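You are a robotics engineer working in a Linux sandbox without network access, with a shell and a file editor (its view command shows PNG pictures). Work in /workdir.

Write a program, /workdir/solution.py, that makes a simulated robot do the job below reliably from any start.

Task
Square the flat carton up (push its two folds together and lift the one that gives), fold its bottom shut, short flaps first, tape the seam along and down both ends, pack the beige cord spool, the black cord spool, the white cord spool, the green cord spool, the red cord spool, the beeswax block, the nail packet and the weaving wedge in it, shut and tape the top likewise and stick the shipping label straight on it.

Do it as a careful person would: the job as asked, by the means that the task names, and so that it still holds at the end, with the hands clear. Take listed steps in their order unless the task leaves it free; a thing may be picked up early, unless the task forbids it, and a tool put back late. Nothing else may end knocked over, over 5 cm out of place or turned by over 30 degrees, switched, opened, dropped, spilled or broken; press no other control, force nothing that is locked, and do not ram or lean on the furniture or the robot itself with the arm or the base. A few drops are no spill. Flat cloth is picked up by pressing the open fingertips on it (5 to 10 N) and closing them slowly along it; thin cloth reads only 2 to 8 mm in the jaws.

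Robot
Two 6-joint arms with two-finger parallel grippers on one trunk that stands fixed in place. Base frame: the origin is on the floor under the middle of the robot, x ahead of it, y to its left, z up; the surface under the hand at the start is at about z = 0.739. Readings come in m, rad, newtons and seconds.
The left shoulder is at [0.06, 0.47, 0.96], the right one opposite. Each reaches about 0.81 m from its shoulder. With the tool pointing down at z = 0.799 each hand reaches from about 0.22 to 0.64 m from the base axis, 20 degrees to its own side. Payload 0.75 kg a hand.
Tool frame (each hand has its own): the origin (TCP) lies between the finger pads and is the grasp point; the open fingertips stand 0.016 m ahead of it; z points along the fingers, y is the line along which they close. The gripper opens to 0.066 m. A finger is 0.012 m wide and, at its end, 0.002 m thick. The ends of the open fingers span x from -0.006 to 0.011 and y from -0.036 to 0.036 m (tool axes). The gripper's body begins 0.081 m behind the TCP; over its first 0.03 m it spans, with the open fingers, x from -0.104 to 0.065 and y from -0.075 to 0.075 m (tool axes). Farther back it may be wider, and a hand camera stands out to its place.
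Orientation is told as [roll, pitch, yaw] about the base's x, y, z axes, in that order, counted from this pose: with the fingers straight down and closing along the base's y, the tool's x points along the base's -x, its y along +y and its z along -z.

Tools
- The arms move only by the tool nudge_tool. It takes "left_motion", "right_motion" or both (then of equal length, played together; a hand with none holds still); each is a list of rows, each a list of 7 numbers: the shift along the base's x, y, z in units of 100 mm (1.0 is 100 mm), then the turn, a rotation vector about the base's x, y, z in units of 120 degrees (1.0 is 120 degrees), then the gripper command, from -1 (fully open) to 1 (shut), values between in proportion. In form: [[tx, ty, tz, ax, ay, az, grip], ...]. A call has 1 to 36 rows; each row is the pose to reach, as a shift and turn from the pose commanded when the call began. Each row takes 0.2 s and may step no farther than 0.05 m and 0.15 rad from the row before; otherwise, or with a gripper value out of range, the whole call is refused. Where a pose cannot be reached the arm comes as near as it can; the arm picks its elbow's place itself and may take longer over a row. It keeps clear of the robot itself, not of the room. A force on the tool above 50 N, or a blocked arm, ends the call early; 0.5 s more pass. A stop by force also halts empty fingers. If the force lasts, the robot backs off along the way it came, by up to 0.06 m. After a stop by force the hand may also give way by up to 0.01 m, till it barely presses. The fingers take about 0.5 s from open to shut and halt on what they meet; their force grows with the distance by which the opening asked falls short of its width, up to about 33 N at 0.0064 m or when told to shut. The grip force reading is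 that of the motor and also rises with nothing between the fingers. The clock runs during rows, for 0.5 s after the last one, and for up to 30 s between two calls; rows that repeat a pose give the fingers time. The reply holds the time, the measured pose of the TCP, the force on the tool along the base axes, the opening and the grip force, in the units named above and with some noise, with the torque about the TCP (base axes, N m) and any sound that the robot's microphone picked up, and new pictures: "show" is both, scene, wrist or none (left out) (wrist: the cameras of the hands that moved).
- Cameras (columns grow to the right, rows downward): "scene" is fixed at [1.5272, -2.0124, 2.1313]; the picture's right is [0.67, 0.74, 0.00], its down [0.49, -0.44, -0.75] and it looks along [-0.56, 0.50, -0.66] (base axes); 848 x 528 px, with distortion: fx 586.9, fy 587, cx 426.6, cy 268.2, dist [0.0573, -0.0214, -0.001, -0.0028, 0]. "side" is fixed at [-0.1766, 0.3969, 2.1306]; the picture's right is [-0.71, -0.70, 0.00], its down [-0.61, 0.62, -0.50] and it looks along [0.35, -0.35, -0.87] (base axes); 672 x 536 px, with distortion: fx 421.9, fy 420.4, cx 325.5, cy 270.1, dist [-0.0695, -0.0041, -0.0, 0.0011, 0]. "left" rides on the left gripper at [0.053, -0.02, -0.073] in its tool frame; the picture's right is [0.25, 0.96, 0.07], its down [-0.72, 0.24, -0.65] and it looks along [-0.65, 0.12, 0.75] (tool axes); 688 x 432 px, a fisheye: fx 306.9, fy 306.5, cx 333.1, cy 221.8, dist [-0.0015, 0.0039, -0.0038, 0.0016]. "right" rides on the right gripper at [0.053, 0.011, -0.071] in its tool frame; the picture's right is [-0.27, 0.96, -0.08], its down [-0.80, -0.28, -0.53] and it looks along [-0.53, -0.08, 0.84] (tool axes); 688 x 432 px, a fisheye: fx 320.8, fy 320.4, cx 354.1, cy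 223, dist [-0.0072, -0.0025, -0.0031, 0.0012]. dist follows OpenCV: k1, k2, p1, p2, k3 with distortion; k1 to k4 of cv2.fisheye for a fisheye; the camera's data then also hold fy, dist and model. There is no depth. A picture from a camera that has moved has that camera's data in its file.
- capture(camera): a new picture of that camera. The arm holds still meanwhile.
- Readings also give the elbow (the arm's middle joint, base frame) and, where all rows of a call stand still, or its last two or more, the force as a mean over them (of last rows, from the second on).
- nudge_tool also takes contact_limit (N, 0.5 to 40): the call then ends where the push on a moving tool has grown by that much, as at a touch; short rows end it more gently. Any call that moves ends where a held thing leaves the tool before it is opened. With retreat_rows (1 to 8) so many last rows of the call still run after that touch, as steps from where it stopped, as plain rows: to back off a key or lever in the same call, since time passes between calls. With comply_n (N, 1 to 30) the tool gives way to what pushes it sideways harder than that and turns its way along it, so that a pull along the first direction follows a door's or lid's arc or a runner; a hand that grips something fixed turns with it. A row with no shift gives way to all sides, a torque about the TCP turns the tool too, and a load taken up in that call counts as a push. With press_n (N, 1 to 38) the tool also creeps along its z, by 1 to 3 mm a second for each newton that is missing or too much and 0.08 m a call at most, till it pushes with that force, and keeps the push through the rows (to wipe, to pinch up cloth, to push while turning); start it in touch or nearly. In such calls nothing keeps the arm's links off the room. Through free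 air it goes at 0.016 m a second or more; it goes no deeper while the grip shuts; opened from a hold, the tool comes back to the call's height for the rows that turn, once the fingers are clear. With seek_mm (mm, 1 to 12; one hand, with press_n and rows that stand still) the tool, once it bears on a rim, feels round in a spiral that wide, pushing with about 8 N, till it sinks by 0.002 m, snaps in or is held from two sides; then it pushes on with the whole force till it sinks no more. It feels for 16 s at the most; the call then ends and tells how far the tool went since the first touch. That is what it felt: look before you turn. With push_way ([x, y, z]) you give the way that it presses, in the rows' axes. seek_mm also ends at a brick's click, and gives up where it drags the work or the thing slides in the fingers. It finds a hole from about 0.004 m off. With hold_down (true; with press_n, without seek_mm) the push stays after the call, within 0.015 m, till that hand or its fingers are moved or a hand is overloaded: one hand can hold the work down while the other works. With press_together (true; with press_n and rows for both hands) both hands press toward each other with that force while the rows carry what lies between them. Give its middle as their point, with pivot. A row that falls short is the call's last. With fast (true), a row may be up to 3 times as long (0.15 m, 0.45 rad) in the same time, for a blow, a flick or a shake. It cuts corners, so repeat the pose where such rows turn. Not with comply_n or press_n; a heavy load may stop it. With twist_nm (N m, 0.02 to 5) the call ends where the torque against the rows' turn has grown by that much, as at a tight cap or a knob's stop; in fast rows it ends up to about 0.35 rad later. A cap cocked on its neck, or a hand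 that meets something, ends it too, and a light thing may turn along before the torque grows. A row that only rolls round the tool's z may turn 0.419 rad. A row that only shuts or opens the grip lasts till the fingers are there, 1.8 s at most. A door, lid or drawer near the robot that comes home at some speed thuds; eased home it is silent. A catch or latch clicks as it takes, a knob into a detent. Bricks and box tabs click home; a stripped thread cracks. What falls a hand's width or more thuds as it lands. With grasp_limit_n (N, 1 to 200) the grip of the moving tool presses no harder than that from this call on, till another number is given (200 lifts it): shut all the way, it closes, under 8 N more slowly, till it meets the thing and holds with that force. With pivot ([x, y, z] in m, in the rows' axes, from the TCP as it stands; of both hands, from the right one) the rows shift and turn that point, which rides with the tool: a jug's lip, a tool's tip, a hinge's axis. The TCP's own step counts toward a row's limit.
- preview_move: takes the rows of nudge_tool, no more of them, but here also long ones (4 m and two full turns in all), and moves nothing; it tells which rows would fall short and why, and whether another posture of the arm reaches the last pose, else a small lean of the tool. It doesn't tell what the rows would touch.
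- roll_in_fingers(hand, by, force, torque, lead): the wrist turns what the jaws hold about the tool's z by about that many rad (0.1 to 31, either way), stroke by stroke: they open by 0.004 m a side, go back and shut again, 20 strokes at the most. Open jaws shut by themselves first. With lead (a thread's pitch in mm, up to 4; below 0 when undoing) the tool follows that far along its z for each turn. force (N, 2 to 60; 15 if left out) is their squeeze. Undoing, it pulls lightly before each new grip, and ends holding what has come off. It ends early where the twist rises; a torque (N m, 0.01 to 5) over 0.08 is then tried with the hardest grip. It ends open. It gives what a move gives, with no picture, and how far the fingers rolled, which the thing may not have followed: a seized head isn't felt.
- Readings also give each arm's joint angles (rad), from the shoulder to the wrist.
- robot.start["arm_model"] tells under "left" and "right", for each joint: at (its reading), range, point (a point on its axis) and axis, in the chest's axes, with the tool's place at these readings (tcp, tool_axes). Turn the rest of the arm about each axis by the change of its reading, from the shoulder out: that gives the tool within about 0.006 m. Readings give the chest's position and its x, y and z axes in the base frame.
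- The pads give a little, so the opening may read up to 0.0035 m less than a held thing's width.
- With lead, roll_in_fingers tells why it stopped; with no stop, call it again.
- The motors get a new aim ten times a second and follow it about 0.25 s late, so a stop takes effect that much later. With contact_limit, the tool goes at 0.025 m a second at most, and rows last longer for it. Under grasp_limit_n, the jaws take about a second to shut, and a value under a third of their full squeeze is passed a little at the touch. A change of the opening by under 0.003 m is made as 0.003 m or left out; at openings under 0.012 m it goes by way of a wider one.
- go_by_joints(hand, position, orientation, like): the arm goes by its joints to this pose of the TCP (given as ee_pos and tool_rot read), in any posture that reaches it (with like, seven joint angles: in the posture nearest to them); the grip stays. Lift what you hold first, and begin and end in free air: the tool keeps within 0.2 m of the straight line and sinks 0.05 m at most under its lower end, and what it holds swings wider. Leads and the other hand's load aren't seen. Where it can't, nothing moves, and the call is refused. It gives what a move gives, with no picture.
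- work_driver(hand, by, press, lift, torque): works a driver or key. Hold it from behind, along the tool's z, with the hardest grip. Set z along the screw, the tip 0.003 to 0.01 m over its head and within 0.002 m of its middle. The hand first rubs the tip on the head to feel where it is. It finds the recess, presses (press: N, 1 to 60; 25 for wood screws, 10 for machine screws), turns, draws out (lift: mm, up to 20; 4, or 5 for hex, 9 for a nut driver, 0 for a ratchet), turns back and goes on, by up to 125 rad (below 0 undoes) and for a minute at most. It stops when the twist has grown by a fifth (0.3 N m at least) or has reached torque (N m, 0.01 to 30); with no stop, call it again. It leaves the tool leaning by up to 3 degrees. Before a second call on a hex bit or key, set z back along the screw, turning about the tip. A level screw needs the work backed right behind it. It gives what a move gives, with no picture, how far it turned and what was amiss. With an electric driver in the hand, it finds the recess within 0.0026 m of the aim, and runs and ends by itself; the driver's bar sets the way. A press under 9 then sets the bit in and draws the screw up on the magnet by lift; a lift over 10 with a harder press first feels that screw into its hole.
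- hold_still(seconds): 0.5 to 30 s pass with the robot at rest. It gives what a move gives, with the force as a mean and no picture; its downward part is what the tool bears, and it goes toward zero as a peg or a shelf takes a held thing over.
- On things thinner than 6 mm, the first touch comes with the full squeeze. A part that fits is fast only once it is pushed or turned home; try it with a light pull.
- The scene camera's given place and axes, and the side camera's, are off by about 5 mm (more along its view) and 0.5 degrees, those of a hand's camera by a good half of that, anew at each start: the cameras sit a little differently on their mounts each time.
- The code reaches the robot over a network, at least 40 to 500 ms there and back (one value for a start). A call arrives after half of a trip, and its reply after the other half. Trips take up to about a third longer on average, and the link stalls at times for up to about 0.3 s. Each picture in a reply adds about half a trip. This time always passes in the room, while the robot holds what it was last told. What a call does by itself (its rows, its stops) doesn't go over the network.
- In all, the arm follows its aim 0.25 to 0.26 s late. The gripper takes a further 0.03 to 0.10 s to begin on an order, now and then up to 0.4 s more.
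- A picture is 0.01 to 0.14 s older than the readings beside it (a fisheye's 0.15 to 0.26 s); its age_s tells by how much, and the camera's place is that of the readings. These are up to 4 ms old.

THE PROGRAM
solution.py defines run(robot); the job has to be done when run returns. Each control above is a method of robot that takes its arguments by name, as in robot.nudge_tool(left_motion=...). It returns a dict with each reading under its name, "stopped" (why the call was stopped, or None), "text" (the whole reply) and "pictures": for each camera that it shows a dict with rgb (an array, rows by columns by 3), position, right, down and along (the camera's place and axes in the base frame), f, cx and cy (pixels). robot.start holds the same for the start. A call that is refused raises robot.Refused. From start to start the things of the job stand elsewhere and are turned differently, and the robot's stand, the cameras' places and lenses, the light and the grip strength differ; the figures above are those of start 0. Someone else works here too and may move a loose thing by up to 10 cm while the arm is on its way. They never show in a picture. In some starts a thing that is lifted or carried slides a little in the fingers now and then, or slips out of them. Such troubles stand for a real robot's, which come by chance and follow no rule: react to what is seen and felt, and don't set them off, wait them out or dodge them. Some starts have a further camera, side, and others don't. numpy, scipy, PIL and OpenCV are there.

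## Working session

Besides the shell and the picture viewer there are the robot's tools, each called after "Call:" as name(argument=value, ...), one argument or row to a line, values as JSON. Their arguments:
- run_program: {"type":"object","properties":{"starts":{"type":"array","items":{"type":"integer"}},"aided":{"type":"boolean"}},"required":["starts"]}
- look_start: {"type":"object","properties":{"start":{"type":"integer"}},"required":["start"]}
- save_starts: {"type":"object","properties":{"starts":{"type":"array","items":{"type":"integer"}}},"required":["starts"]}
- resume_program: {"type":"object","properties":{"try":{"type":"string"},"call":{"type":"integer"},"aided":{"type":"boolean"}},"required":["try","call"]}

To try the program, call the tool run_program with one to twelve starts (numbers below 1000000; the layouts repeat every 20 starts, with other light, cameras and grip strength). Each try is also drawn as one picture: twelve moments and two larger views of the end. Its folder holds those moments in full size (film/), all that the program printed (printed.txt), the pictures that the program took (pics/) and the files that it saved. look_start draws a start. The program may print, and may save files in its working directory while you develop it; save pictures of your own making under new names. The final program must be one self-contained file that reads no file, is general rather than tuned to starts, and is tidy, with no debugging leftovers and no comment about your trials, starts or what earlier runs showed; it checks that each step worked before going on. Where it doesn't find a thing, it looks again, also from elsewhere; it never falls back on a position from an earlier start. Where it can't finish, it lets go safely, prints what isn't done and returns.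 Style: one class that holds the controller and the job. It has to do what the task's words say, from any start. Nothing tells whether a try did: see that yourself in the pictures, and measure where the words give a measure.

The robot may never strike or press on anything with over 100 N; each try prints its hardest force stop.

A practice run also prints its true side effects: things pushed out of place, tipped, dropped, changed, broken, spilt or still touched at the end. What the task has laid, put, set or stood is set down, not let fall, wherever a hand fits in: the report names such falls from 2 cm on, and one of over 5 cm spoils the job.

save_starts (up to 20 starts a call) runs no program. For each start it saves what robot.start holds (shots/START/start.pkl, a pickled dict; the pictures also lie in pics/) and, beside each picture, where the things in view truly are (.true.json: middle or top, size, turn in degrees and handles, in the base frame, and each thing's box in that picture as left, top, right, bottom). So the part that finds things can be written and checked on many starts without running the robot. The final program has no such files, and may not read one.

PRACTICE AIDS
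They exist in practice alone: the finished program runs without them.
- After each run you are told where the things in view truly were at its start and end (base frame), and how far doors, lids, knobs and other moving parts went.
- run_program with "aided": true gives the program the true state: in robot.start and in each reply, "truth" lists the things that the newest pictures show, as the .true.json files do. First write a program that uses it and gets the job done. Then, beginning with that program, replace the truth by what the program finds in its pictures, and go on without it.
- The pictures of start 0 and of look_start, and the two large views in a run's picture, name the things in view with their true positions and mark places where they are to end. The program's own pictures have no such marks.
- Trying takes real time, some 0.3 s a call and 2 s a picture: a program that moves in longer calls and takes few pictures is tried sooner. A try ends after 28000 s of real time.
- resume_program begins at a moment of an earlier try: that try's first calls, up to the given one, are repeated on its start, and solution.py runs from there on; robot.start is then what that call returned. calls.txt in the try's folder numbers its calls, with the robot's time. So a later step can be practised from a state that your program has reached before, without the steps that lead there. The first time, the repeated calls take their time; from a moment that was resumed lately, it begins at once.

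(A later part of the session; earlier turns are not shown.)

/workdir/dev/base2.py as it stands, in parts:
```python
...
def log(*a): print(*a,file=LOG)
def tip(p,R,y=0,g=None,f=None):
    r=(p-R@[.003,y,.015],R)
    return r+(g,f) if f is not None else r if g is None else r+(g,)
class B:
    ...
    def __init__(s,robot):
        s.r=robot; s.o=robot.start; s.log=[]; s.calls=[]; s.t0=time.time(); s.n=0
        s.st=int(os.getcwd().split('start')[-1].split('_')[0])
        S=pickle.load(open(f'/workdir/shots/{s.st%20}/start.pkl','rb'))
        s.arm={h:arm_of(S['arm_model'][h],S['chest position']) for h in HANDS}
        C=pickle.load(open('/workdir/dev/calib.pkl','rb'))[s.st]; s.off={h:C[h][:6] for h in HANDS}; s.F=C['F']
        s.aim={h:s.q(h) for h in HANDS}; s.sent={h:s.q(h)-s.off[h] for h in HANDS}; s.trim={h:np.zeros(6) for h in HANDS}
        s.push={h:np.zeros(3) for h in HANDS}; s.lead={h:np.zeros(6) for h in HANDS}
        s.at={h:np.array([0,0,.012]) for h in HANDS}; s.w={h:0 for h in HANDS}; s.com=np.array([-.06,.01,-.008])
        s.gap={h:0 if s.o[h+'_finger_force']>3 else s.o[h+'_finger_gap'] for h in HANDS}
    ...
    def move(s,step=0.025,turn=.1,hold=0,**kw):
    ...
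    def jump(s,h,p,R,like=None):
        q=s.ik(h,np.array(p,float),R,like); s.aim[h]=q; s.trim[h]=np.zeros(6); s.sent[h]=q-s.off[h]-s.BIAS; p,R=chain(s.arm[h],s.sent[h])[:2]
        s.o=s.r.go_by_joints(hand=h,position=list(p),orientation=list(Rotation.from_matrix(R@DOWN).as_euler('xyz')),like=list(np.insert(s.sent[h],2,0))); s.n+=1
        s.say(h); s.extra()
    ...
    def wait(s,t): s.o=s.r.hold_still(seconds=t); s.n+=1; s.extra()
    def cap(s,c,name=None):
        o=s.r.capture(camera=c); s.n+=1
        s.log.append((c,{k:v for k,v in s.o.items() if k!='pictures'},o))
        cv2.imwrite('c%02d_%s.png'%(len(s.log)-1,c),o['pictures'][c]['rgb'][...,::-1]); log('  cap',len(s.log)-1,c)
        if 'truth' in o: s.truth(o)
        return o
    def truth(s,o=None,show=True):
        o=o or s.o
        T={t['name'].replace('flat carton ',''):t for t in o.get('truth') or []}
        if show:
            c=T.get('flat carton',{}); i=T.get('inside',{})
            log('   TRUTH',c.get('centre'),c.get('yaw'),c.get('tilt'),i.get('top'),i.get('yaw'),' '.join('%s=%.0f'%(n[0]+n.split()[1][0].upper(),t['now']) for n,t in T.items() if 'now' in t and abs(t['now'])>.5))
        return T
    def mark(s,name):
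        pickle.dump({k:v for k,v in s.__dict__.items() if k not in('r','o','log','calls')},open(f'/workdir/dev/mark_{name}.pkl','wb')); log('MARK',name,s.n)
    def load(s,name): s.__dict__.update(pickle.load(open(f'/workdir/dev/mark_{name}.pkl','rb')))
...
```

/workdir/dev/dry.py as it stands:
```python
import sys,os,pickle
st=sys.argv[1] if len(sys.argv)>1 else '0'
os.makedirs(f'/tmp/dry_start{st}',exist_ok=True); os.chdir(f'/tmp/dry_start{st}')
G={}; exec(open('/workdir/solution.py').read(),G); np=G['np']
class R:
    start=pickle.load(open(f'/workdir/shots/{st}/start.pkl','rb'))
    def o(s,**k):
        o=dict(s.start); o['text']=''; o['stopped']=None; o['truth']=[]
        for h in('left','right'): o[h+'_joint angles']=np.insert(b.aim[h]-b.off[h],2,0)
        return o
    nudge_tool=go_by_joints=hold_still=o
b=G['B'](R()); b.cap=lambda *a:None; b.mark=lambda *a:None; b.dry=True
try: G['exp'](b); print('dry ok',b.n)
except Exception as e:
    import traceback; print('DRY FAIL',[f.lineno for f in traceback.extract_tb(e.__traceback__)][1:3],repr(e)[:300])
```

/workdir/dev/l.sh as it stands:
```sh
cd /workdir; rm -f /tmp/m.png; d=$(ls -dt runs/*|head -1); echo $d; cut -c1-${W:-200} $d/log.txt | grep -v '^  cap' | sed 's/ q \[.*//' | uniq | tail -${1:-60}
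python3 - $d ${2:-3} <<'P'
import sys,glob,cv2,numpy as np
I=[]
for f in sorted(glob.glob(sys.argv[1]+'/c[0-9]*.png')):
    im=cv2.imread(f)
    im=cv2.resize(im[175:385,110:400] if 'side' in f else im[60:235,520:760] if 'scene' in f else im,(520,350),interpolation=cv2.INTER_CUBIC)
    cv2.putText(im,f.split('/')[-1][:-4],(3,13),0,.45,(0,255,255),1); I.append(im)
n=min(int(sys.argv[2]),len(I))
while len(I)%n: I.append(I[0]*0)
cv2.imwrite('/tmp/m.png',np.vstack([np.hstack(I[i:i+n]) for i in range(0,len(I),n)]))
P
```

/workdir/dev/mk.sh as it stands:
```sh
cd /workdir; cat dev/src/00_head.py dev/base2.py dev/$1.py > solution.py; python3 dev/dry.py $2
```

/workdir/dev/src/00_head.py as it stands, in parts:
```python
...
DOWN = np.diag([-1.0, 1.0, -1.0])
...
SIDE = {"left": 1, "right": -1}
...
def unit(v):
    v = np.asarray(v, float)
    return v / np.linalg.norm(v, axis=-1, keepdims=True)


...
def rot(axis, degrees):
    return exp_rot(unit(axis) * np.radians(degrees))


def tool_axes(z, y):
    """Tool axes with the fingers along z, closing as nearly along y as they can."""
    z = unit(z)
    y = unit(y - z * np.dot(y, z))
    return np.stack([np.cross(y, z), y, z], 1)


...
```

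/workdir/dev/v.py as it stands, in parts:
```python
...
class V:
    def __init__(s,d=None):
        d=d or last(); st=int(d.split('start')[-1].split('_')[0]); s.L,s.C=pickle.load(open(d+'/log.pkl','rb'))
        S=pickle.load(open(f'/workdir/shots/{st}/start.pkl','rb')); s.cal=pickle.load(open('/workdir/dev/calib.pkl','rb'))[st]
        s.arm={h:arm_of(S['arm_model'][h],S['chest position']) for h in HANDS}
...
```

View /workdir/start0/pics/000_side.png

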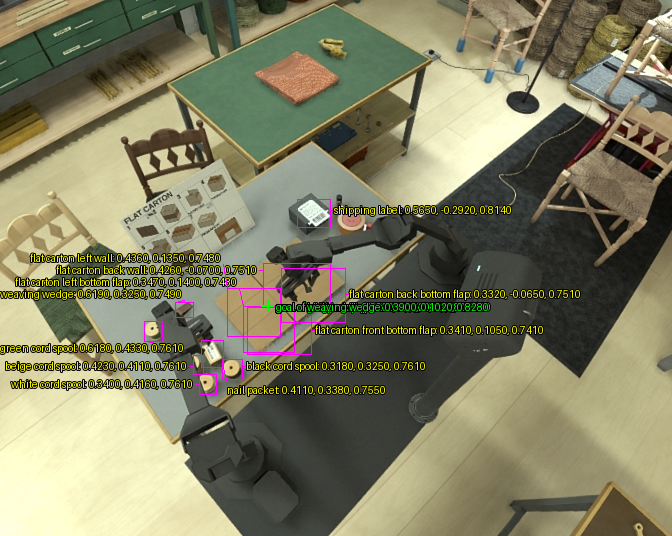

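```bash
cd /workdir && cat > dev/e11.py <<'E'
def exp(b):
    c,u,v=b.F; zt=c[2]; u,v=X,Y
    b.load('flap0')
    def side(h,tilt,yaw=0,roll=0):
        k=SIDE[h]; return rot(Z,k*yaw)@rot(u,-k*tilt)@tool_axes(-Z,v)@rot(Z,-k*roll)
    def go(W,**k):
        b.move(left=[w[0] for w in W],right=[w[1] for w in W],**{'step':.008,'quiet':True,**k}); b.truth()
        assert not b.o['stopped']
    M=np.array([.379,-.002,zt+.1824])
    def fl(a,r,dy=0):
        a=np.radians(a); return [tip(M+k*(.12+dy-r*np.sin(a)+.004*np.cos(a))*Y+(r*np.cos(a)+.004*np.sin(a))*Z,side(h,np.interp(a,[0,2,2.4],[65,35,28]),0,90),g=0) for h,k in SIDE.items()]
    go([fl(a,.07) for a in range(10,111,10)])
    go([fl(a,.062) for a in (120,130)],quiet=False)
    go([fl(a,.062) for a in (135,140)],quiet=False)
    b.cap('side')
    b.wait(30); b.truth()
    go([fl(a,.062) for a in range(130,49,-10)])
    b.wait(10); b.truth()
    b.wait(30); b.truth()
    b.cap('side'); b.mark('short0')
E
sh dev/mk.sh e11
```

```text
dry ok 35
```

Call:
resume_program(
  try="019_start0",
  call=28,
  aided=true,
)

```text
start 0: the program ran to its end; ended at 194 s after 9 calls; force stops 0; side effects: none; picture: runs/021_start0/film.png
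truly, at the start (base frame, m): flat carton middle [0.435, 0.1, 0.741], turned -93.0 degrees; beige cord spool middle [0.423, 0.411, 0.761], turned -72.0 degrees; flat carton inside top [0.39, 0.102, 0.828], turned -93.0 degrees; black cord spool middle [0.318, 0.325, 0.761], turned -52.0 degrees; white cord spool middle [0.34, 0.416, 0.761], turned 34.0 degrees; green cord spool middle [0.618, 0.433, 0.761], turned 58.0 degrees; red cord spool middle [0.554, 0.403, 0.761], turned 98.0 degrees; beeswax block middle [0.501, 0.32, 0.751], turned -81.0 degrees; nail packet middle [0.411, 0.338, 0.755], turned -13.0 degrees; weaving wedge middle [0.619, 0.325, 0.749], turned -83.0 degrees; shipping label middle [0.565, -0.292, 0.814], turned -93.0 degrees; flat carton back bottom flap middle [0.332, -0.065, 0.751], turned to 0.0 degrees (shut 90.0, open 0.0); flat carton front bottom flap middle [0.341, 0.105, 0.741], turned to 0.0 degrees (shut 90.0, open 0.0); flat carton left bottom flap middle [0.347, 0.14, 0.748], turned to 0.0 degrees (shut 90.0, open 0.0); flat carton back wall middle [0.426, -0.07, 0.751], turned to 178.0 degrees (shut 90.0, open 0.0); flat carton left wall middle [0.436, 0.135, 0.748], turned to 2.0 degrees (shut 90.0, open 0.0)
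truly, at the end (base frame, m): flat carton middle [0.292, -0.002, 0.876], turned -91.0 degrees; beige cord spool middle [0.423, 0.411, 0.761], turned -72.0 degrees; flat carton inside top [0.379, -0.003, 0.92], turned -91.0 degrees; black cord spool middle [0.318, 0.325, 0.761], turned -52.0 degrees; white cord spool middle [0.34, 0.416, 0.761], turned 34.0 degrees; green cord spool middle [0.618, 0.433, 0.761], turned 58.0 degrees; red cord spool middle [0.554, 0.403, 0.761], turned 98.0 degrees; beeswax block middle [0.501, 0.32, 0.751], turned -81.0 degrees; nail packet middle [0.411, 0.338, 0.755], turned -13.0 degrees; weaving wedge middle [0.619, 0.325, 0.749], turned -83.0 degrees; shipping label middle [0.565, -0.292, 0.814], turned -93.0 degrees; flat carton right bottom flap middle [0.378, -0.082, 0.93], turned to 79.4 degrees (shut 90.0, open 0.0); flat carton left bottom flap middle [0.38, 0.076, 0.93], turned to 79.5 degrees (shut 90.0, open 0.0); flat carton left wall middle [0.38, 0.119, 0.876], turned to 89.7 degrees (shut 90.0, open 0.0); flat carton right wall middle [0.378, -0.125, 0.876], turned to 89.7 degrees (shut 90.0, open 0.0); flat carton back bottom flap middle [0.466, -0.004, 0.969], turned to -0.0 degrees (shut 90.0, open 0.0)
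truly, parts that move: flat carton back bottom flap turns from 90 (shut) to 0 (open) degrees: 0 at the start, 0 to 0 on the way, -0 at the end; flat carton front bottom flap turns from 90 (shut) to 0 (open) degrees: 0 at the start, 0 to 0 on the way, 0 at the end; flat carton left bottom flap turns from 90 (shut) to 0 (open) degrees: 0 at the start, 0 to 131.1 on the way, 79.5 at the end; flat carton back wall turns from 90 (shut) to 0 (open) degrees: 178 at the start, 45 to 178 on the way, 90.1 at the end; flat carton left wall turns from 90 (shut) to 0 (open) degrees: 2 at the start, 2 to 135 on the way, 89.7 at the end; flat carton right wall turns from 90 (shut) to 0 (open) degrees: 80.9 at the start, 80.9 to 135 on the way, 89.7 at the end; flat carton right bottom flap turns from 90 (shut) to 0 (open) degrees: 0 at the start, 0 to 131 on the way, 79.4 at the end; flat carton right top flap turns from 90 (shut) to 0 (open) degrees: -0 at the start, -0 to -0 on the way, -0 at the end
```

```bash
cd /workdir && sh dev/l.sh
```

```text
runs/021_start0
   TRUTH [0.293, -0.002, 0.876] -91.0 90 [0.38, -0.003, 0.92] -91.0 lB=109 rB=108 lW=90 rW=90 bW=90
#30 l t114 [0.377 0.074 0.9  ] e [-2 -5  4] [-0.4 -0.3 -0.1] F [-4  3  2] gap0
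#30 r t114 [ 0.377 -0.078  0.899] e [-2  4  3] [ 0.3 -0.1  0.3] F [-5 -2  2] gap0
   TRUTH [0.293, -0.002, 0.876] -91.0 90 [0.38, -0.003, 0.92] -91.0 rB=128 lB=128 lW=90 rW=90 bW=90
#31 l t116 [0.377 0.075 0.898] e [-2 -9 10] [-1.3 -0.6 -0.3] F [ 2 -6 12] gap0
#31 r t116 [ 0.377 -0.08   0.896] e [-2  8  8] [ 1.3  0.2 -0.5] F [ 4  6 10] gap0
   TRUTH [0.292, -0.002, 0.876] -91.0 90 [0.379, -0.003, 0.92] -91.0 rB=131 lB=131 lW=90 rW=90 bW=90
   TRUTH [0.292, -0.002, 0.876] -91.0 90 [0.379, -0.003, 0.92] -91.0 rB=79 lB=80 lW=90 rW=90
MARK short0 37
```

View /tmp/m.png

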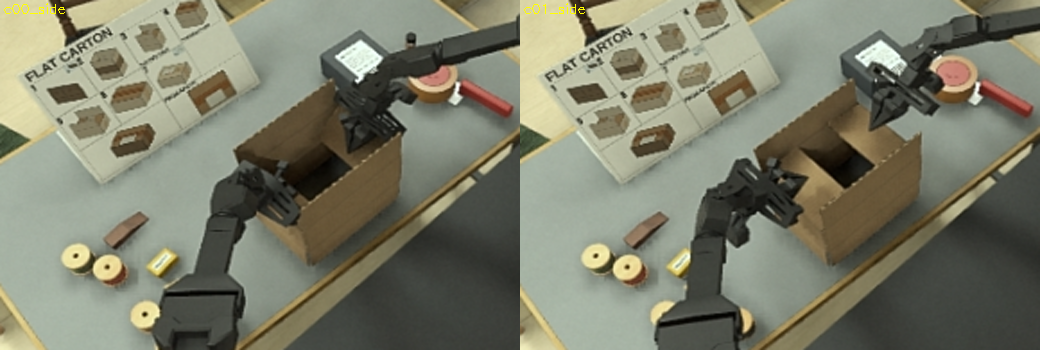

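```bash
cd /workdir && cat > dev/e11.py <<'E'
def exp(b):
    c,u,v=b.F; zt=c[2]; u,v=X,Y
    b.load('short0')
    def side(h,tilt,yaw=0,roll=0):
        k=SIDE[h]; return rot(Z,k*yaw)@rot(u,-k*tilt)@tool_axes(-Z,v)@rot(Z,-k*roll)
    def go(W,**k):
        b.move(left=[w[0] for w in W],right=[w[1] for w in W],**{'step':.008,'quiet':True,**k}); b.truth()
        assert not b.o['stopped']
    M=np.array([.379,-.002,zt+.1824])
    def fl(a,r,dy=0):
        a=np.radians(a); return [tip(M+k*(.12+dy-r*np.sin(a)+.004*np.cos(a))*Y+(r*np.cos(a)+.004*np.sin(a))*Z,side(h,np.interp(a,[0,2,2.4],[65,35,28]),0,90),g=0) for h,k in SIDE.items()]
    def lf(a,r,dy=0):
        a=np.radians(a); return [tip(M-k*(.085+dy-r*np.sin(a)+.007*np.cos(a))*X+(.0045+r*np.cos(a)+.005*np.sin(a))*Z,side(h,45,10*k,90)) for h,k in SIDE.items()]
    go([fl(30,.13),lf(0,.11,.015),lf(0,.068,.015)],step=.02)
    for A in((0,10,20,30),(40,50,60),(70,80,90)): go([lf(a,np.interp(a,[0,90],[.068,.06])) for a in A],quiet=A[-1]<90)
    b.cap('side')
    go([lf(a,.062) for a in range(90,9,-10)]); b.cap('side')
    for i in range(3):
        go([lf(a,.062) for a in range(30,91,10)])
        go([lf(a,.062) for a in range(90,29,-10)])
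    go([lf(a,.062) for a in range(40,91,10)]); b.wait(30); 
    go([lf(a,.062) for a in range(90,29,-10)])
    go([lf(a,.062) for a in range(40,111,10)],quiet=False); b.cap('side')
    go([lf(a,.062) for a in range(110,29,-10)]);
    go([lf(a,.062) for a in range(40,131,10)],quiet=False); b.cap('side')
    go([lf(a,.062) for a in range(130,29,-10)]);  b.cap('side'); b.mark('shut0')
E
sh dev/mk.sh e11
```

```text
dry ok 55
```

Call:
resume_program(
  try="021_start0",
  call=37,
  aided=true,
)

```text
start 0: the program ran to its end; ended at 292 s after 23 calls; force stops 0; side effects: none; picture: runs/022_start0/film.png
truly, at the start (base frame, m): flat carton middle [0.435, 0.1, 0.741], turned -93.0 degrees; beige cord spool middle [0.423, 0.411, 0.761], turned -72.0 degrees; flat carton inside top [0.39, 0.102, 0.828], turned -93.0 degrees; black cord spool middle [0.318, 0.325, 0.761], turned -52.0 degrees; white cord spool middle [0.34, 0.416, 0.761], turned 34.0 degrees; green cord spool middle [0.618, 0.433, 0.761], turned 58.0 degrees; red cord spool middle [0.554, 0.403, 0.761], turned 98.0 degrees; beeswax block middle [0.501, 0.32, 0.751], turned -81.0 degrees; nail packet middle [0.411, 0.338, 0.755], turned -13.0 degrees; weaving wedge middle [0.619, 0.325, 0.749], turned -83.0 degrees; shipping label middle [0.565, -0.292, 0.814], turned -93.0 degrees; flat carton back bottom flap middle [0.332, -0.065, 0.751], turned to 0.0 degrees (shut 90.0, open 0.0); flat carton front bottom flap middle [0.341, 0.105, 0.741], turned to 0.0 degrees (shut 90.0, open 0.0); flat carton left bottom flap middle [0.347, 0.14, 0.748], turned to 0.0 degrees (shut 90.0, open 0.0); flat carton back wall middle [0.426, -0.07, 0.751], turned to 178.0 degrees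 (shut 90.0, open 0.0); flat carton left wall middle [0.436, 0.135, 0.748], turned to 2.0 degrees (shut 90.0, open 0.0)
truly, at the end (base frame, m): flat carton middle [0.38, 0.023, 0.875], turned -119.0 degrees; beige cord spool middle [0.423, 0.411, 0.761], turned -72.0 degrees; flat carton inside top [0.455, -0.02, 0.92], turned -119.0 degrees; black cord spool middle [0.318, 0.325, 0.761], turned -52.0 degrees; white cord spool middle [0.34, 0.416, 0.761], turned 34.0 degrees; green cord spool middle [0.618, 0.433, 0.761], turned 58.0 degrees; red cord spool middle [0.554, 0.403, 0.761], turned 98.0 degrees; beeswax block middle [0.501, 0.32, 0.751], turned -81.0 degrees; nail packet middle [0.411, 0.338, 0.755], turned -13.0 degrees; weaving wedge middle [0.619, 0.325, 0.749], turned -83.0 degrees; shipping label middle [0.565, -0.292, 0.814], turned -93.0 degrees; flat carton front bottom flap middle [0.384, 0.02, 0.969], turned to 6.3 degrees (shut 90.0, open 0.0); flat carton back bottom flap middle [0.507, -0.042, 0.956], turned to 45.9 degrees (shut 90.0, open 0.0); flat carton right bottom flap middle [0.417, -0.085, 0.926], turned to 85.2 degrees (shut 90.0, open 0.0); flat carton left bottom flap middle [0.497, 0.051, 0.923], turned to 88.6 degrees (shut 90.0, open 0.0); flat carton back wall middle [0.534, -0.058, 0.876], turned to 88.2 degrees (shut 90.0, open 0.0)
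truly, parts that move: flat carton back bottom flap turns from 90 (shut) to 0 (open) degrees: 0 at the start, 0 to 87.1 on the way, 45.9 at the end; flat carton front bottom flap turns from 90 (shut) to 0 (open) degrees: 0 at the start, -0.4 to 25.5 on the way, 6.3 at the end; flat carton left bottom flap turns from 90 (shut) to 0 (open) degrees: 0 at the start, 0 to 131.1 on the way, 88.6 at the end; flat carton back wall turns from 90 (shut) to 0 (open) degrees: 178 at the start, 88.2 to 178 on the way, 88.2 at the end; flat carton left wall turns from 90 (shut) to 0 (open) degrees: 2 at the start, 2 to 89.9 on the way, 89.7 at the end; flat carton right bottom flap turns from 90 (shut) to 0 (open) degrees: 2.1 at the start, 2.1 to 131 on the way, 85.2 at the end; flat carton right wall turns from 90 (shut) to 0 (open) degrees: 89.9 at the start, 89.7 to 92.1 on the way, 92.1 at the end
```

```bash
cd /workdir && sh dev/l.sh
```

```text
runs/022_start0
   TRUTH [0.292, -0.002, 0.876] -91.0 90 [0.379, -0.003, 0.92] -91.0 bW=90 rB=79 lB=80
   TRUTH [0.297, 0.001, 0.876] -99.0 90 [0.382, -0.012, 0.92] -99.0 bB=14 fB=14 bW=90 rB=80 lB=80
   TRUTH [0.301, -0.005, 0.876] -102.0 90 [0.386, -0.023, 0.92] -102.0 fB=15 bB=15 bW=90 rB=80 lB=80
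#41 l t205 [ 0.329 -0.009  0.967] e [-23 -20  27] [-2.6 -3.  -3.9] F [-7 -1 20] gap0
#41 r t205 [ 0.423 -0.023  0.944] e [16 -9  5] [ 0.6 -0.9 -2.1] F [5 0 5] gap0
   TRUTH [0.322, -0.002, 0.875] -96.0 90 [0.408, -0.011, 0.92] -96.0 fB=25 bB=87 rB=90 lB=90 bW=92
   TRUTH [0.323, -0.002, 0.875] -96.0 90 [0.409, -0.01, 0.92] -96.0 fB=26 bB=87 rB=90 lB=90 bW=92
   TRUTH [0.358, 0.014, 0.876] -98.0 90 [0.444, 0.001, 0.92] -98.0 bB=44 fB=10 rB=89 lB=88 bW=92
   TRUTH [0.353, 0.014, 0.876] -104.0 90 [0.437, -0.007, 0.92] -104.0 fB=21 bB=45 rB=88 lB=86 bW=91
   TRUTH [0.356, 0.015, 0.876] -104.0 90 [0.44, -0.006, 0.92] -104.0 fB=10 bB=46 rB=88 lB=86 bW=91
   TRUTH [0.36, 0.013, 0.876] -109.0 90 [0.441, -0.016, 0.92] -109.0 fB=14 rB=86 bB=47 lB=88 rW=91
   TRUTH [0.357, 0.015, 0.876] -109.0 90 [0.439, -0.013, 0.92] -109.0 fB=10 bB=45 rB=86 lB=88 bW=89
   TRUTH [0.363, 0.012, 0.876] -113.0 90 [0.443, -0.023, 0.92] -113.0 fB=13 rB=87 bB=62 lB=89 rW=92
   TRUTH [0.359, 0.014, 0.876] -112.0 90 [0.439, -0.019, 0.92] -112.0 fB=9 bB=46 lB=88 rB=86 bW=89
   TRUTH [0.376, 0.022, 0.876] -118.0 90 [0.453, -0.019, 0.92] -118.0 fB=10 rB=86 bB=49 lB=88 rW=91
   TRUTH [0.375, 0.023, 0.876] -118.0 90 [0.451, -0.018, 0.92] -118.0 fB=9 bB=46 rB=86 lB=88 bW=89
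#54 l t275 [0.363 0.006 0.95 ] e [10 -4 32] [-2.2 -5.6 -1.7] F [ 0  4 22] gap0
#54 r t275 [ 0.418 -0.017  0.95 ] e [13 -2 32] [ 2.6 -0.4 -3. ] F [-1 -6 25] gap0
   TRUTH [0.381, 0.021, 0.875] -119.0 90 [0.458, -0.021, 0.92] -119.0 fB=10 rB=86 bB=49 lB=88 rW=91
   TRUTH [0.376, 0.023, 0.876] -119.0 90 [0.452, -0.019, 0.92] -119.0 fB=9 bB=46 rB=85 lB=88 bW=88
#57 l t285 [0.367 0.009 0.943] e [24 -2 45] [-3.1 -9.1 -2. ] F [ 2  5 29] gap0
#57 r t285 [ 0.427 -0.017  0.926] e [13 -2 27] [ 1.7 -3.  -0.4] F [-11 -14  24] gap0
   TRUTH [0.4, 0.016, 0.872] -117.0 89 [0.477, -0.023, 0.918] -117.0 rB=88 bB=67 lB=89 rW=92
   TRUTH [0.38, 0.023, 0.875] -119.0 90 [0.455, -0.02, 0.92] -119.0 fB=6 bB=46 rB=85 lB=89 bW=88
MARK shut0 60
```

View /tmp/m.png

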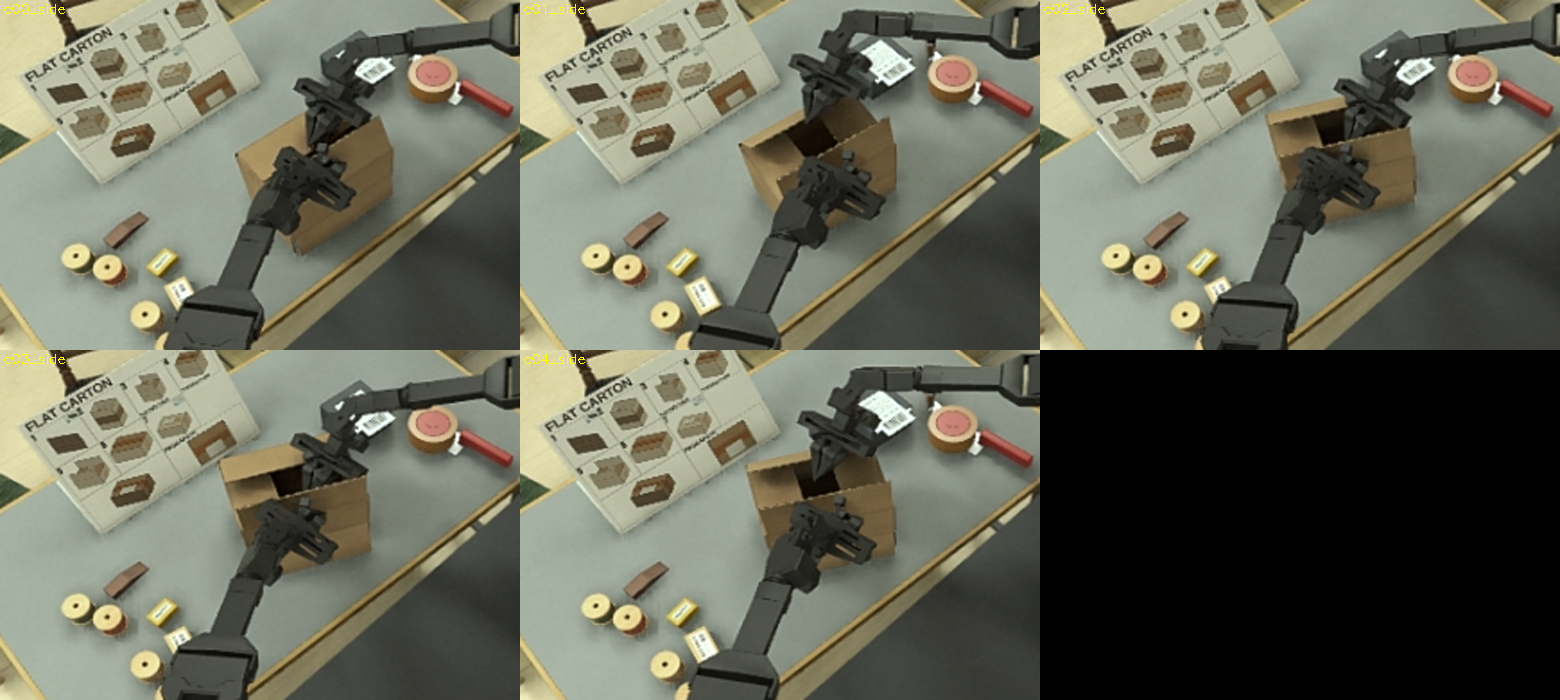

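```bash
cd /workdir
python3 - <<'P'
import json,glob,cv2,numpy as np
S=700; im=np.full((int(.75*S),int(1.3*S),3),255,np.uint8)
def px(x,y): return (int((.65-y)*S),int((.9-x)*S))
for x in np.arange(.2,.9,.1): cv2.line(im,px(x,.65),px(x,-.65),(220,220,220)); cv2.putText(im,'%.1f'%x,px(x,.65),0,.4,(0,0,0))
for y in np.arange(-.6,.61,.1): cv2.line(im,px(.15,y),px(.9,y),(220,220,220)); cv2.putText(im,'%.1f'%y,px(.16,y),0,.4,(0,0,0))
for s in range(20):
    T={}
    for f in glob.glob(f'shots/{s}/pics/*.true.json'):
        for t in json.load(open(f))['things']: T[t['name']]=t
    for n,t in T.items():
        if 'carton' in n and n!='flat carton': continue
        c=np.array(t['centre'][:2]); a=np.radians(t['yaw']); e=np.array([[np.cos(a),np.sin(a)],[-np.sin(a),np.cos(a)]]); sz=np.array(t['size'][:2])/2
        col=(0,0,255) if 'gun' in n else (255,0,0) if 'label' in n else (0,150,0)
        if n=='flat carton': c=c+.085*e[0]; sz=np.array([.205,.136]); col=(120,180,220)
        if 'spool' in n: cv2.circle(im,px(*c),int(sz[0]*S),col)
        else: cv2.polylines(im,[np.array([px(*(c+(sz*k)@e)) for k in([1,1],[1,-1],[-1,-1],[-1,1])])],True,col)
    print(s,[ (T[n]['centre'][:2],T[n]['yaw']) if n in T else None for n in('flat carton','shipping label','red tape gun')])
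cv2.imwrite('/tmp/m.png',im)
P
```

```text
0 [([0.435, 0.1], -93.0), ([0.565, -0.292], -93.0), None]
1 [([0.407, 0.149], -83.0), ([0.706, -0.262], -66.0), None]
2 [([0.433, 0.137], -85.0), ([0.616, -0.234], -85.0), None]
3 [([0.458, 0.104], -97.0), ([0.635, -0.277], -101.0), None]
4 [([0.46, 0.073], -108.0), ([0.68, -0.277], -112.0), None]
5 [([0.446, 0.099], -93.0), ([0.576, -0.293], -93.0), None]
6 [([0.43, 0.1], -98.0), ([0.483, -0.301], -101.0), None]
7 [([0.447, 0.066], -96.0), ([0.557, -0.332], -96.0), None]
8 [([0.463, 0.072], -94.0), ([0.583, -0.324], -94.0), None]
9 [([0.423, 0.137], -85.0), ([0.602, -0.235], -85.0), None]
10 [([0.421, 0.127], -89.0), ([0.576, -0.256], -89.0), None]
11 [([0.445, 0.098], -89.0), ([0.603, -0.284], -89.0), None]
12 [([0.425, 0.087], -91.0), ([0.566, -0.302], -91.0), None]
13 [([0.462, 0.072], -95.0), ([0.578, -0.324], -95.0), None]
14 [([0.453, 0.077], -94.0), ([0.575, -0.318], -94.0), None]
15 [([0.424, 0.138], -86.0), ([0.601, -0.235], -86.0), None]
16 [([0.428, 0.13], -89.0), ([0.583, -0.253], -89.0), None]
17 [([0.448, 0.102], -88.0), ([0.61, -0.278], -88.0), None]
18 [([0.432, 0.081], -92.0), ([0.567, -0.31], -92.0), None]
19 [([0.426, 0.099], -92.0), ([0.56, -0.292], -92.0), None]
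```

View /tmp/m.png

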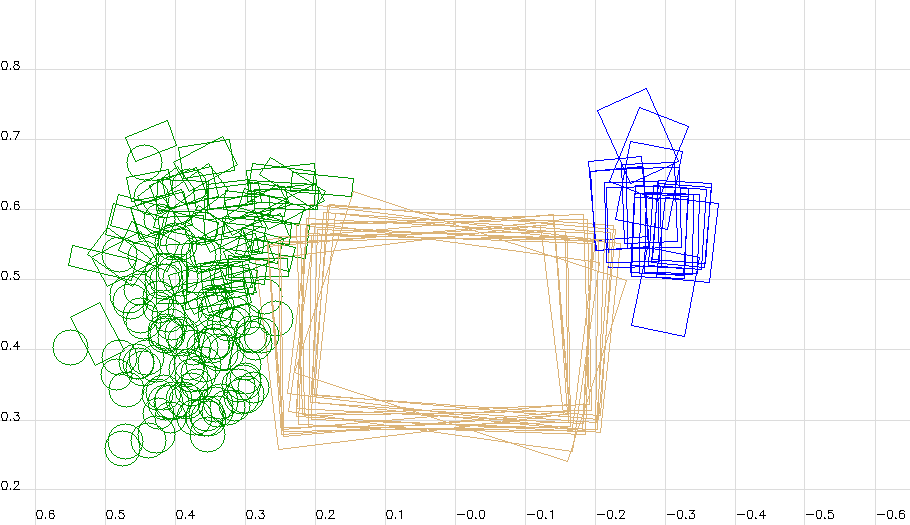

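```bash
cd /workdir && cat > dev/e12.py <<'E'
def exp(b):
    c,u,v=b.F; A0=c+.12*v; zt=c[2]; dry=hasattr(b,'dry')
    cam='side' if 'side' in b.r.start['pictures'] else 'scene'
    y0=np.degrees(np.arctan2(-v[0],v[1])); A1=np.array([.40,.11,zt])
    def side(h,tilt,yaw=0): return rot(Z,yaw)@rot(X,-SIDE[h]*tilt)@DOWN
    def at(a,F,down=0):
        k=np.interp(a,[14,60],[0,1]); yaw=y0*(1-k); v=rot(Z,yaw)@Y; A=A0+(A1-A0)*k+.085*Y*k*np.interp(a,[60,90],[1,0])
        tl=np.interp(a,[60,90],[26,41]); tr=np.interp(a,[30,90],[30,18])
        a=np.radians(a); P=A-.242*v+.0027*Z+.17*(-v*np.cos(a)+Z*np.sin(a)); e=unit(A-P)
        return tip(A+.003*Z+.002*v,side('left',tl,yaw),f=-F*e),tip(P,side('right',tr,yaw),f=F*e-down*Z)
    L,Rr=at(2,0)
    b.jump('left',L[0]+.02*v+.06*Z,L[1]); b.jump('right',Rr[0]-.02*v+.06*Z,Rr[1])
    b.move(left=(L[0]+.008*v+.001*Z,L[1],0),right=(Rr[0]-.008*v,Rr[1],0),step=.01)
    def chk():
        b.truth(); assert not b.o['stopped']
    def go(W,**k):
        b.move(left=[w[0] for w in W],right=[w[1] for w in W],**{'step':.005,'quiet':True,**k}); chk()
    def arc(L,**k): go([at(*x) for x in L],**k)
    arc([(2,0),(2,5)],hold=1); arc([(2,22)],hold=1)
    arc([(6,22),(10,20),(14,15),(20,12),(30,7)])
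    if not dry: assert b.truth()['left wall']['now']>15
    arc([(40,4),(50,3),(60,2),(70,2),(80,1,2),(90,0,6)],step=.008)
    RL=side('left',50)
    b.move(left=[tip(A1+.03*Y+.04*Z,side('left',43)),tip(A1+.15*Y+.13*Z,RL)],step=.02); chk()
    b.move(right=[at(a,0,6)[1] for a in range(100,131,10)],step=.008); chk(); b.wait(5); b.cap(cam)
    b.move(right=[at(a,0,6)[1] for a in range(120,89,-10)],step=.008); chk()
    C=A1-.242*Y+.1727*Z
    b.move(left=tip(A1+.006*Y+.11*Z,RL),step=.015,quiet=True); chk()
    def rt(tilt,g,d=0,f=(0,0,0),yaw=0): return tip(C+d,side('right',tilt,yaw),y=g/2,g=g,f=f)
    b.move(right=[rt(15,g,f=-3*Z) for g in(0,.015,.03,.045,.066)],step=.008); chk(); b.cap(cam)
    b.move(right=[rt(t,.066,f=-3*Z) for t in(30,45,60)]+[rt(75,.066,.004*Z)],step=.008); chk(); b.cap(cam)
    b.move(right=[rt(96,.066,.004*Z-.012*Y,yaw=-20),rt(90,.066,-.027*Z-.008*Y,yaw=-20)],step=.008); chk()
    def hold(M,roll,yaw,F,beta,gap=0):
        Rb=rot(Z,yaw)@rot(Y,roll); s,t=Rb@Y,Rb@Z; M=np.array(M)+zt*Z+.025*t
        return tip(M+(.1237+gap)*s,rot(Z,yaw*.5)@side('left',np.interp(roll,[0,90],[50,60])),f=-F*s),tip(M-(.1237+gap)*s,Rb@side('right',90,-beta),f=F*s)
    go([hold([.40,-.01,.088],0,0,8,20)],hold=2,quiet=False); b.cap(cam)
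    go([hold([.40,-.01,.13],0,0,8,20),hold([.40,-.01,.185],30,5,8,25),hold([.39,-.015,.185],60,20,8,30),hold([.38,-.02,.16],90,40,8,38)],step=.01,turn=.07,quiet=False); b.cap(cam)
    go([hold([.38,-.02,.135],90,40,8,38)],quiet=False)
    go([hold([.38,-.02,.135],90,40,0,38,.02)]); b.cap(cam); b.mark('up%d'%b.st)
E
sh dev/mk.sh e12; python3 dev/dry.py 3; cat > dev/l.sh <<'E'
# usage: l.sh [nlines] [cols] [start]
cd /workdir; rm -f /tmp/m.png; n=$(ls -d runs/*|sort|tail -1|cut -d_ -f1); D=$(ls -d ${n}_start${3:-*})
for d in $D; do echo $d; cut -c1-${W:-200} $d/log.txt | grep -v '^  cap' | sed 's/ q \[.*//' | uniq | tail -${1:-60}; done
python3 - ${2:-3} $D <<'P'
import sys,glob,cv2,numpy as np,pickle
I=[]
for d in sys.argv[2:]:
  for i,(c,o,r) in enumerate(pickle.load(open(d+'/log.pkl','rb'))[0]):
    p=r['pictures'][c]; im=p['rgb'][...,::-1]
    if c in('side','scene'):
        e=np.array([.4,0,.88])-p['position']; z=e@p['along']; x,y=p['cx']+p['f']*(e@p['right'])/z,p['cy']+p['f']*(e@p['down'])/z; w=p['f']*.36/z
        im=im[max(0,int(y-w*.75)):int(y+w*.75),max(0,int(x-w)):int(x+w)]
    im=cv2.resize(im,(400,300),interpolation=cv2.INTER_CUBIC)
    cv2.putText(im,'%s %d'%(d.split('_')[-1],i),(3,13),0,.45,(0,255,255),1); I.append(im)
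n=min(int(sys.argv[1]),len(I))
while len(I)%n: I.append(I[0]*0)
cv2.imwrite('/tmp/m.png',np.vstack([np.hstack(I[i:i+n]) for i in range(0,len(I),n)]))
P
E
```

```text
dry ok 19
dry ok 19
```

Call:
run_program(
  starts=[0],
  aided=true,
)

```text
start 0: the program ran to its end; ended at 68 s after 25 calls; force stops 0; side effects: none; picture: runs/023_start0/film.png
truly, at the start (base frame, m): flat carton middle [0.435, 0.1, 0.741], turned -93.0 degrees; beige cord spool middle [0.423, 0.411, 0.761], turned -72.0 degrees; flat carton inside top [0.39, 0.102, 0.828], turned -93.0 degrees; black cord spool middle [0.318, 0.325, 0.761], turned -52.0 degrees; white cord spool middle [0.34, 0.416, 0.761], turned 34.0 degrees; green cord spool middle [0.618, 0.433, 0.761], turned 58.0 degrees; red cord spool middle [0.554, 0.403, 0.761], turned 98.0 degrees; beeswax block middle [0.501, 0.32, 0.751], turned -81.0 degrees; nail packet middle [0.411, 0.338, 0.755], turned -13.0 degrees; weaving wedge middle [0.619, 0.325, 0.749], turned -83.0 degrees; shipping label middle [0.565, -0.292, 0.814], turned -93.0 degrees; flat carton back bottom flap middle [0.332, -0.065, 0.751], turned to 0.0 degrees (shut 90.0, open 0.0); flat carton front bottom flap middle [0.341, 0.105, 0.741], turned to 0.0 degrees (shut 90.0, open 0.0); flat carton left bottom flap middle [0.347, 0.14, 0.748], turned to 0.0 degrees (shut 90.0, open 0.0); flat carton back wall middle [0.426, -0.07, 0.751], turned to 178.0 degrees (shut 90.0, open 0.0); flat carton left wall middle [0.436, 0.135, 0.748], turned to 2.0 degrees (shut 90.0, open 0.0)
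truly, at the end (base frame, m): flat carton middle [0.398, 0.13, 0.741], turned -90.0 degrees; beige cord spool middle [0.423, 0.411, 0.761], turned -72.0 degrees; flat carton inside top [0.354, 0.13, 0.828], turned -90.0 degrees; black cord spool middle [0.318, 0.325, 0.761], turned -52.0 degrees; white cord spool middle [0.34, 0.416, 0.761], turned 34.0 degrees; green cord spool middle [0.618, 0.433, 0.761], turned 58.0 degrees; red cord spool middle [0.554, 0.403, 0.761], turned 98.0 degrees; beeswax block middle [0.501, 0.32, 0.751], turned -81.0 degrees; nail packet middle [0.411, 0.338, 0.755], turned -13.0 degrees; weaving wedge middle [0.619, 0.325, 0.749], turned -83.0 degrees; shipping label middle [0.565, -0.292, 0.814], turned -93.0 degrees; flat carton back top flap middle [0.492, -0.031, 0.8], turned to 0.1 degrees (shut 90.0, open 0.0); flat carton left bottom flap middle [0.309, 0.171, 0.772], turned to 0.3 degrees (shut 90.0, open 0.0); flat carton right top flap middle [0.488, -0.071, 0.769], turned to 0.0 degrees (shut 90.0, open 0.0); flat carton front bottom flap middle [0.305, 0.131, 0.741], turned to 0.0 degrees (shut 90.0, open 0.0); flat carton left wall middle [0.399, 0.17, 0.772], turned to 19.0 degrees (shut 90.0, open 0.0)
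truly, parts that move: flat carton back bottom flap turns from 90 (shut) to 0 (open) degrees: 0 at the start, 0 to 0.1 on the way, 0.1 at the end; flat carton front bottom flap turns from 90 (shut) to 0 (open) degrees: 0 at the start, 0 to 0 on the way, 0 at the end; flat carton left bottom flap turns from 90 (shut) to 0 (open) degrees: 0 at the start, 0 to 0.3 on the way, 0.3 at the end; flat carton back wall turns from 90 (shut) to 0 (open) degrees: 178 at the start, 95.8 to 178 on the way, 161 at the end; flat carton left wall turns from 90 (shut) to 0 (open) degrees: 2 at the start, 2 to 84.2 on the way, 19 at the end; flat carton left top flap turns from 90 (shut) to 0 (open) degrees: 0 at the start, 0 to 0.3 on the way, 0.3 at the end; flat carton front top flap turns from 90 (shut) to 0 (open) degrees: 0 at the start, 0 to 0 on the way, 0 at the end; flat carton back top flap turns from 90 (shut) to 0 (open) degrees: 0 at the start, 0 to 0.1 on the way, 0.1 at the end
```

```bash
cd /workdir && sh dev/l.sh
```

```text
runs/023_start0
#1 l t2 [0.444 0.249 0.819] e [-2  1  4] [ 0.   0.  -0.3] F [-4  1  2] gap66
#2 r t5 [ 0.422 -0.218  0.817] e [ 1  1 -3] [-0.6  0.5  0.3] F [ 4  2 -3] gap66
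#3 l t7 [0.446 0.236 0.757] e [1 0 1] [ 0.2 -0.2  0.3] F [-5  2  4] gap0
#3 r t7 [ 0.424 -0.207  0.76 ] e [2 0 0] [ 0.2 -0.3 -0.1] F [-3 -2  3] gap0
   TRUTH [0.434, 0.1, 0.741] -93.0 0 [0.39, 0.102, 0.828] -93.0 lW=2 bW=178
   TRUTH [0.422, 0.091, 0.741] -92.0 0 [0.378, 0.093, 0.828] -92.0 lW=30 bW=150
   TRUTH [0.405, 0.003, 0.742] -90.0 0 [0.361, 0.002, 0.828] -90.0 lW=84 bW=96
#8 l t25 [0.405 0.271 0.878] e [ 2  0 -1] [ 0.4 -0.4  0.1] F [ 5 -2 -3] gap0
   TRUTH [0.395, 0.118, 0.741] -88.0 0 [0.351, 0.117, 0.828] -88.0 bW=158 lW=22
#9 r t29 [ 0.401 -0.03   0.873] e [ -1  -3 -13] [-1.7  0.7 -0.1] F [-5 -5  1] gap0
   TRUTH [0.395, 0.118, 0.741] -88.0 0 [0.351, 0.117, 0.828] -88.0 bW=158 lW=22
#12 r t40 [ 0.402 -0.138  0.915] e [ -1  -2 -11] [-1.   0.9  0.3] F [ 5  6 -2] gap0
   TRUTH [0.395, 0.118, 0.741] -88.0 0 [0.351, 0.117, 0.828] -88.0 bW=158 lW=22
   TRUTH [0.395, 0.118, 0.741] -88.0 0 [0.351, 0.117, 0.828] -88.0 lW=22 bW=158
#14 r t45 [ 0.402 -0.169  0.913] e [-1 -1 -5] [-0.6  0.2  0.1] F [ 5  4 -1] gap66
   TRUTH [0.395, 0.118, 0.741] -88.0 0 [0.351, 0.117, 0.828] -88.0 lW=22
#16 r t49 [ 0.402 -0.154  0.888] e [-1  1  1] [-0.1 -0.2  0. ] F [1 0 2] gap66
   TRUTH [0.395, 0.118, 0.741] -88.0 0 [0.351, 0.117, 0.828] -88.0 lW=22 bW=158
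#18 r t52 [ 0.398 -0.154  0.851] e [ 0  1 -1] [-0.2 -0.1  0. ] F [-2 -2  3] gap66
   TRUTH [0.396, 0.12, 0.741] -88.0 0 [0.351, 0.118, 0.828] -88.0 lW=20 bW=160
#19 l t54 [0.392 0.113 0.86 ] e [-11 -13  -2] [ 0.1  0.2 -1.7] F [ 0 -1 -4] gap0
#19 r t54 [ 0.387 -0.134  0.852] e [-11  15   0] [ 0.1 -0.2  2.6] F [-2 -2  3] gap66
   TRUTH [0.398, 0.13, 0.741] -90.0 0 [0.354, 0.13, 0.828] -90.0 lW=19 bW=161
#21 l t62 [0.323 0.103 0.911] e [ 5 -1  5] [-0.4 -0.4  0.6] F [0 0 2] gap0
#21 r t62 [ 0.464 -0.084  0.906] e [-23  25   0] [0.7 0.6 3.1] F [-9 -4  0] gap66
   TRUTH [0.398, 0.13, 0.741] -90.0 0 [0.354, 0.13, 0.828] -90.0 bW=161 lW=19
#23 l t65 [0.322 0.102 0.889] e [ 4 -2  7] [-0.7 -0.3  0.5] F [ 1 -1  3] gap0
#23 r t65 [ 0.465 -0.085  0.88 ] e [-23  24  -1] [0.2 0.6 3.4] F [1 0 2] gap66
   TRUTH [0.398, 0.13, 0.741] -90.0 0 [0.354, 0.13, 0.828] -90.0 bW=161 lW=19
   TRUTH [0.398, 0.13, 0.741] -90.0 0 [0.354, 0.13, 0.828] -90.0 lW=19 bW=161
MARK up0 25
```

View /tmp/m.png

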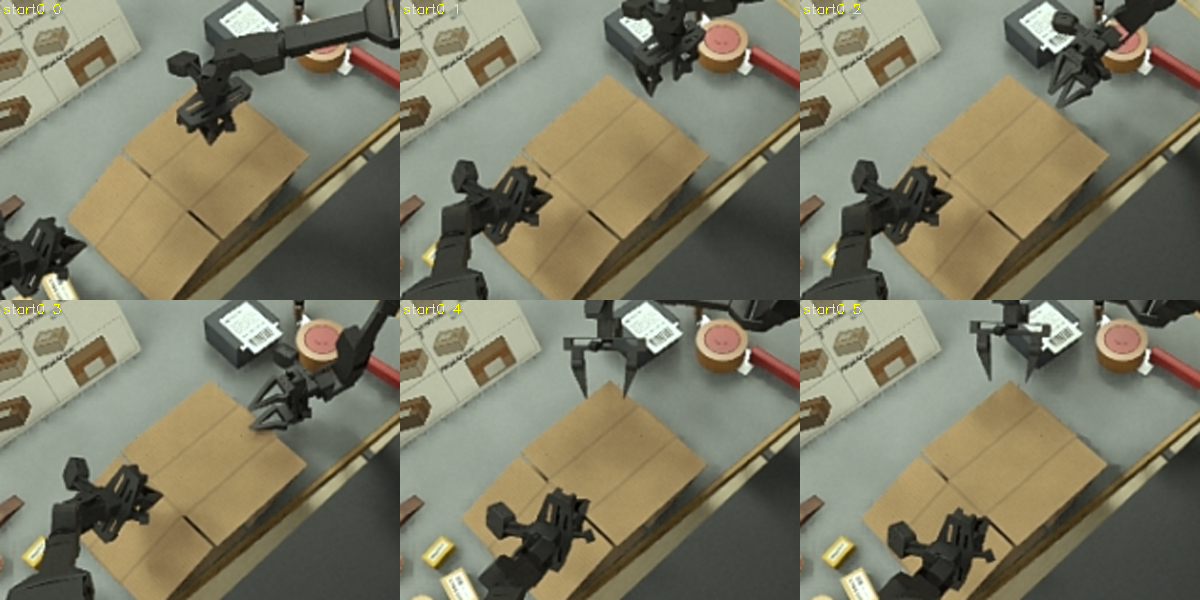

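```bash
cd /workdir && python3 - <<'P'
s=open('dev/e12.py').read()
a=s.index("    arc([(40,4)"); z=s.index("    def hold(")
s=s[:a]+'''    arc([(40,4),(50,3),(60,2),(70,2),(80,1),(90,1)],step=.008)
    C=A1-.242*Y+.1727*Z
    def over(a):
        k=np.radians(a-90); A=A1+.003*Z+.242*((np.cos(k)-1)*Y+np.sin(k)*Z); e=unit(A-C)
        return tip(A+.002*Y,side('left',np.interp(a,[90,120],[42,60])),f=-e),tip(C,side('right',np.interp(a,[90,130],[18,45])),f=e)
    go([over(a) for a in range(100,141,10)],step=.008,quiet=False); b.wait(3); b.cap(cam)
    go([over(a) for a in range(130,89,-10)],step=.008)
    def rt(tilt,g,d=0,f=(0,0,0),yaw=0): return tip(C+d,side('right',tilt,yaw),y=g/2,g=g,f=f)
    b.move(right=[rt(15,g) for g in(0,.015,.03,.045,.066)],step=.008); chk()
    b.move(right=[rt(t,.066) for t in(30,45,60)]+[rt(75,.066,.004*Z)],step=.008); chk(); b.cap(cam)
    b.move(right=[rt(96,.066,.004*Z-.012*Y,yaw=-20),rt(90,.066,-.027*Z-.008*Y,yaw=-20)],step=.008); chk()
    b.move(left=[tip(A1+.02*Y+.006*Z,side('left',42),f=0*Z),tip(A1+.03*Y+.11*Z,side('left',45)),tip(A1+.015*Y+.11*Z,side('left',55))],step=.015); chk(); b.cap(cam)
'''+s[z:].replace('[50,60]','[55,60]')
open('dev/e12.py','w').write(s)
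P
sh dev/mk.sh e12
```

```text
dry ok 18
```

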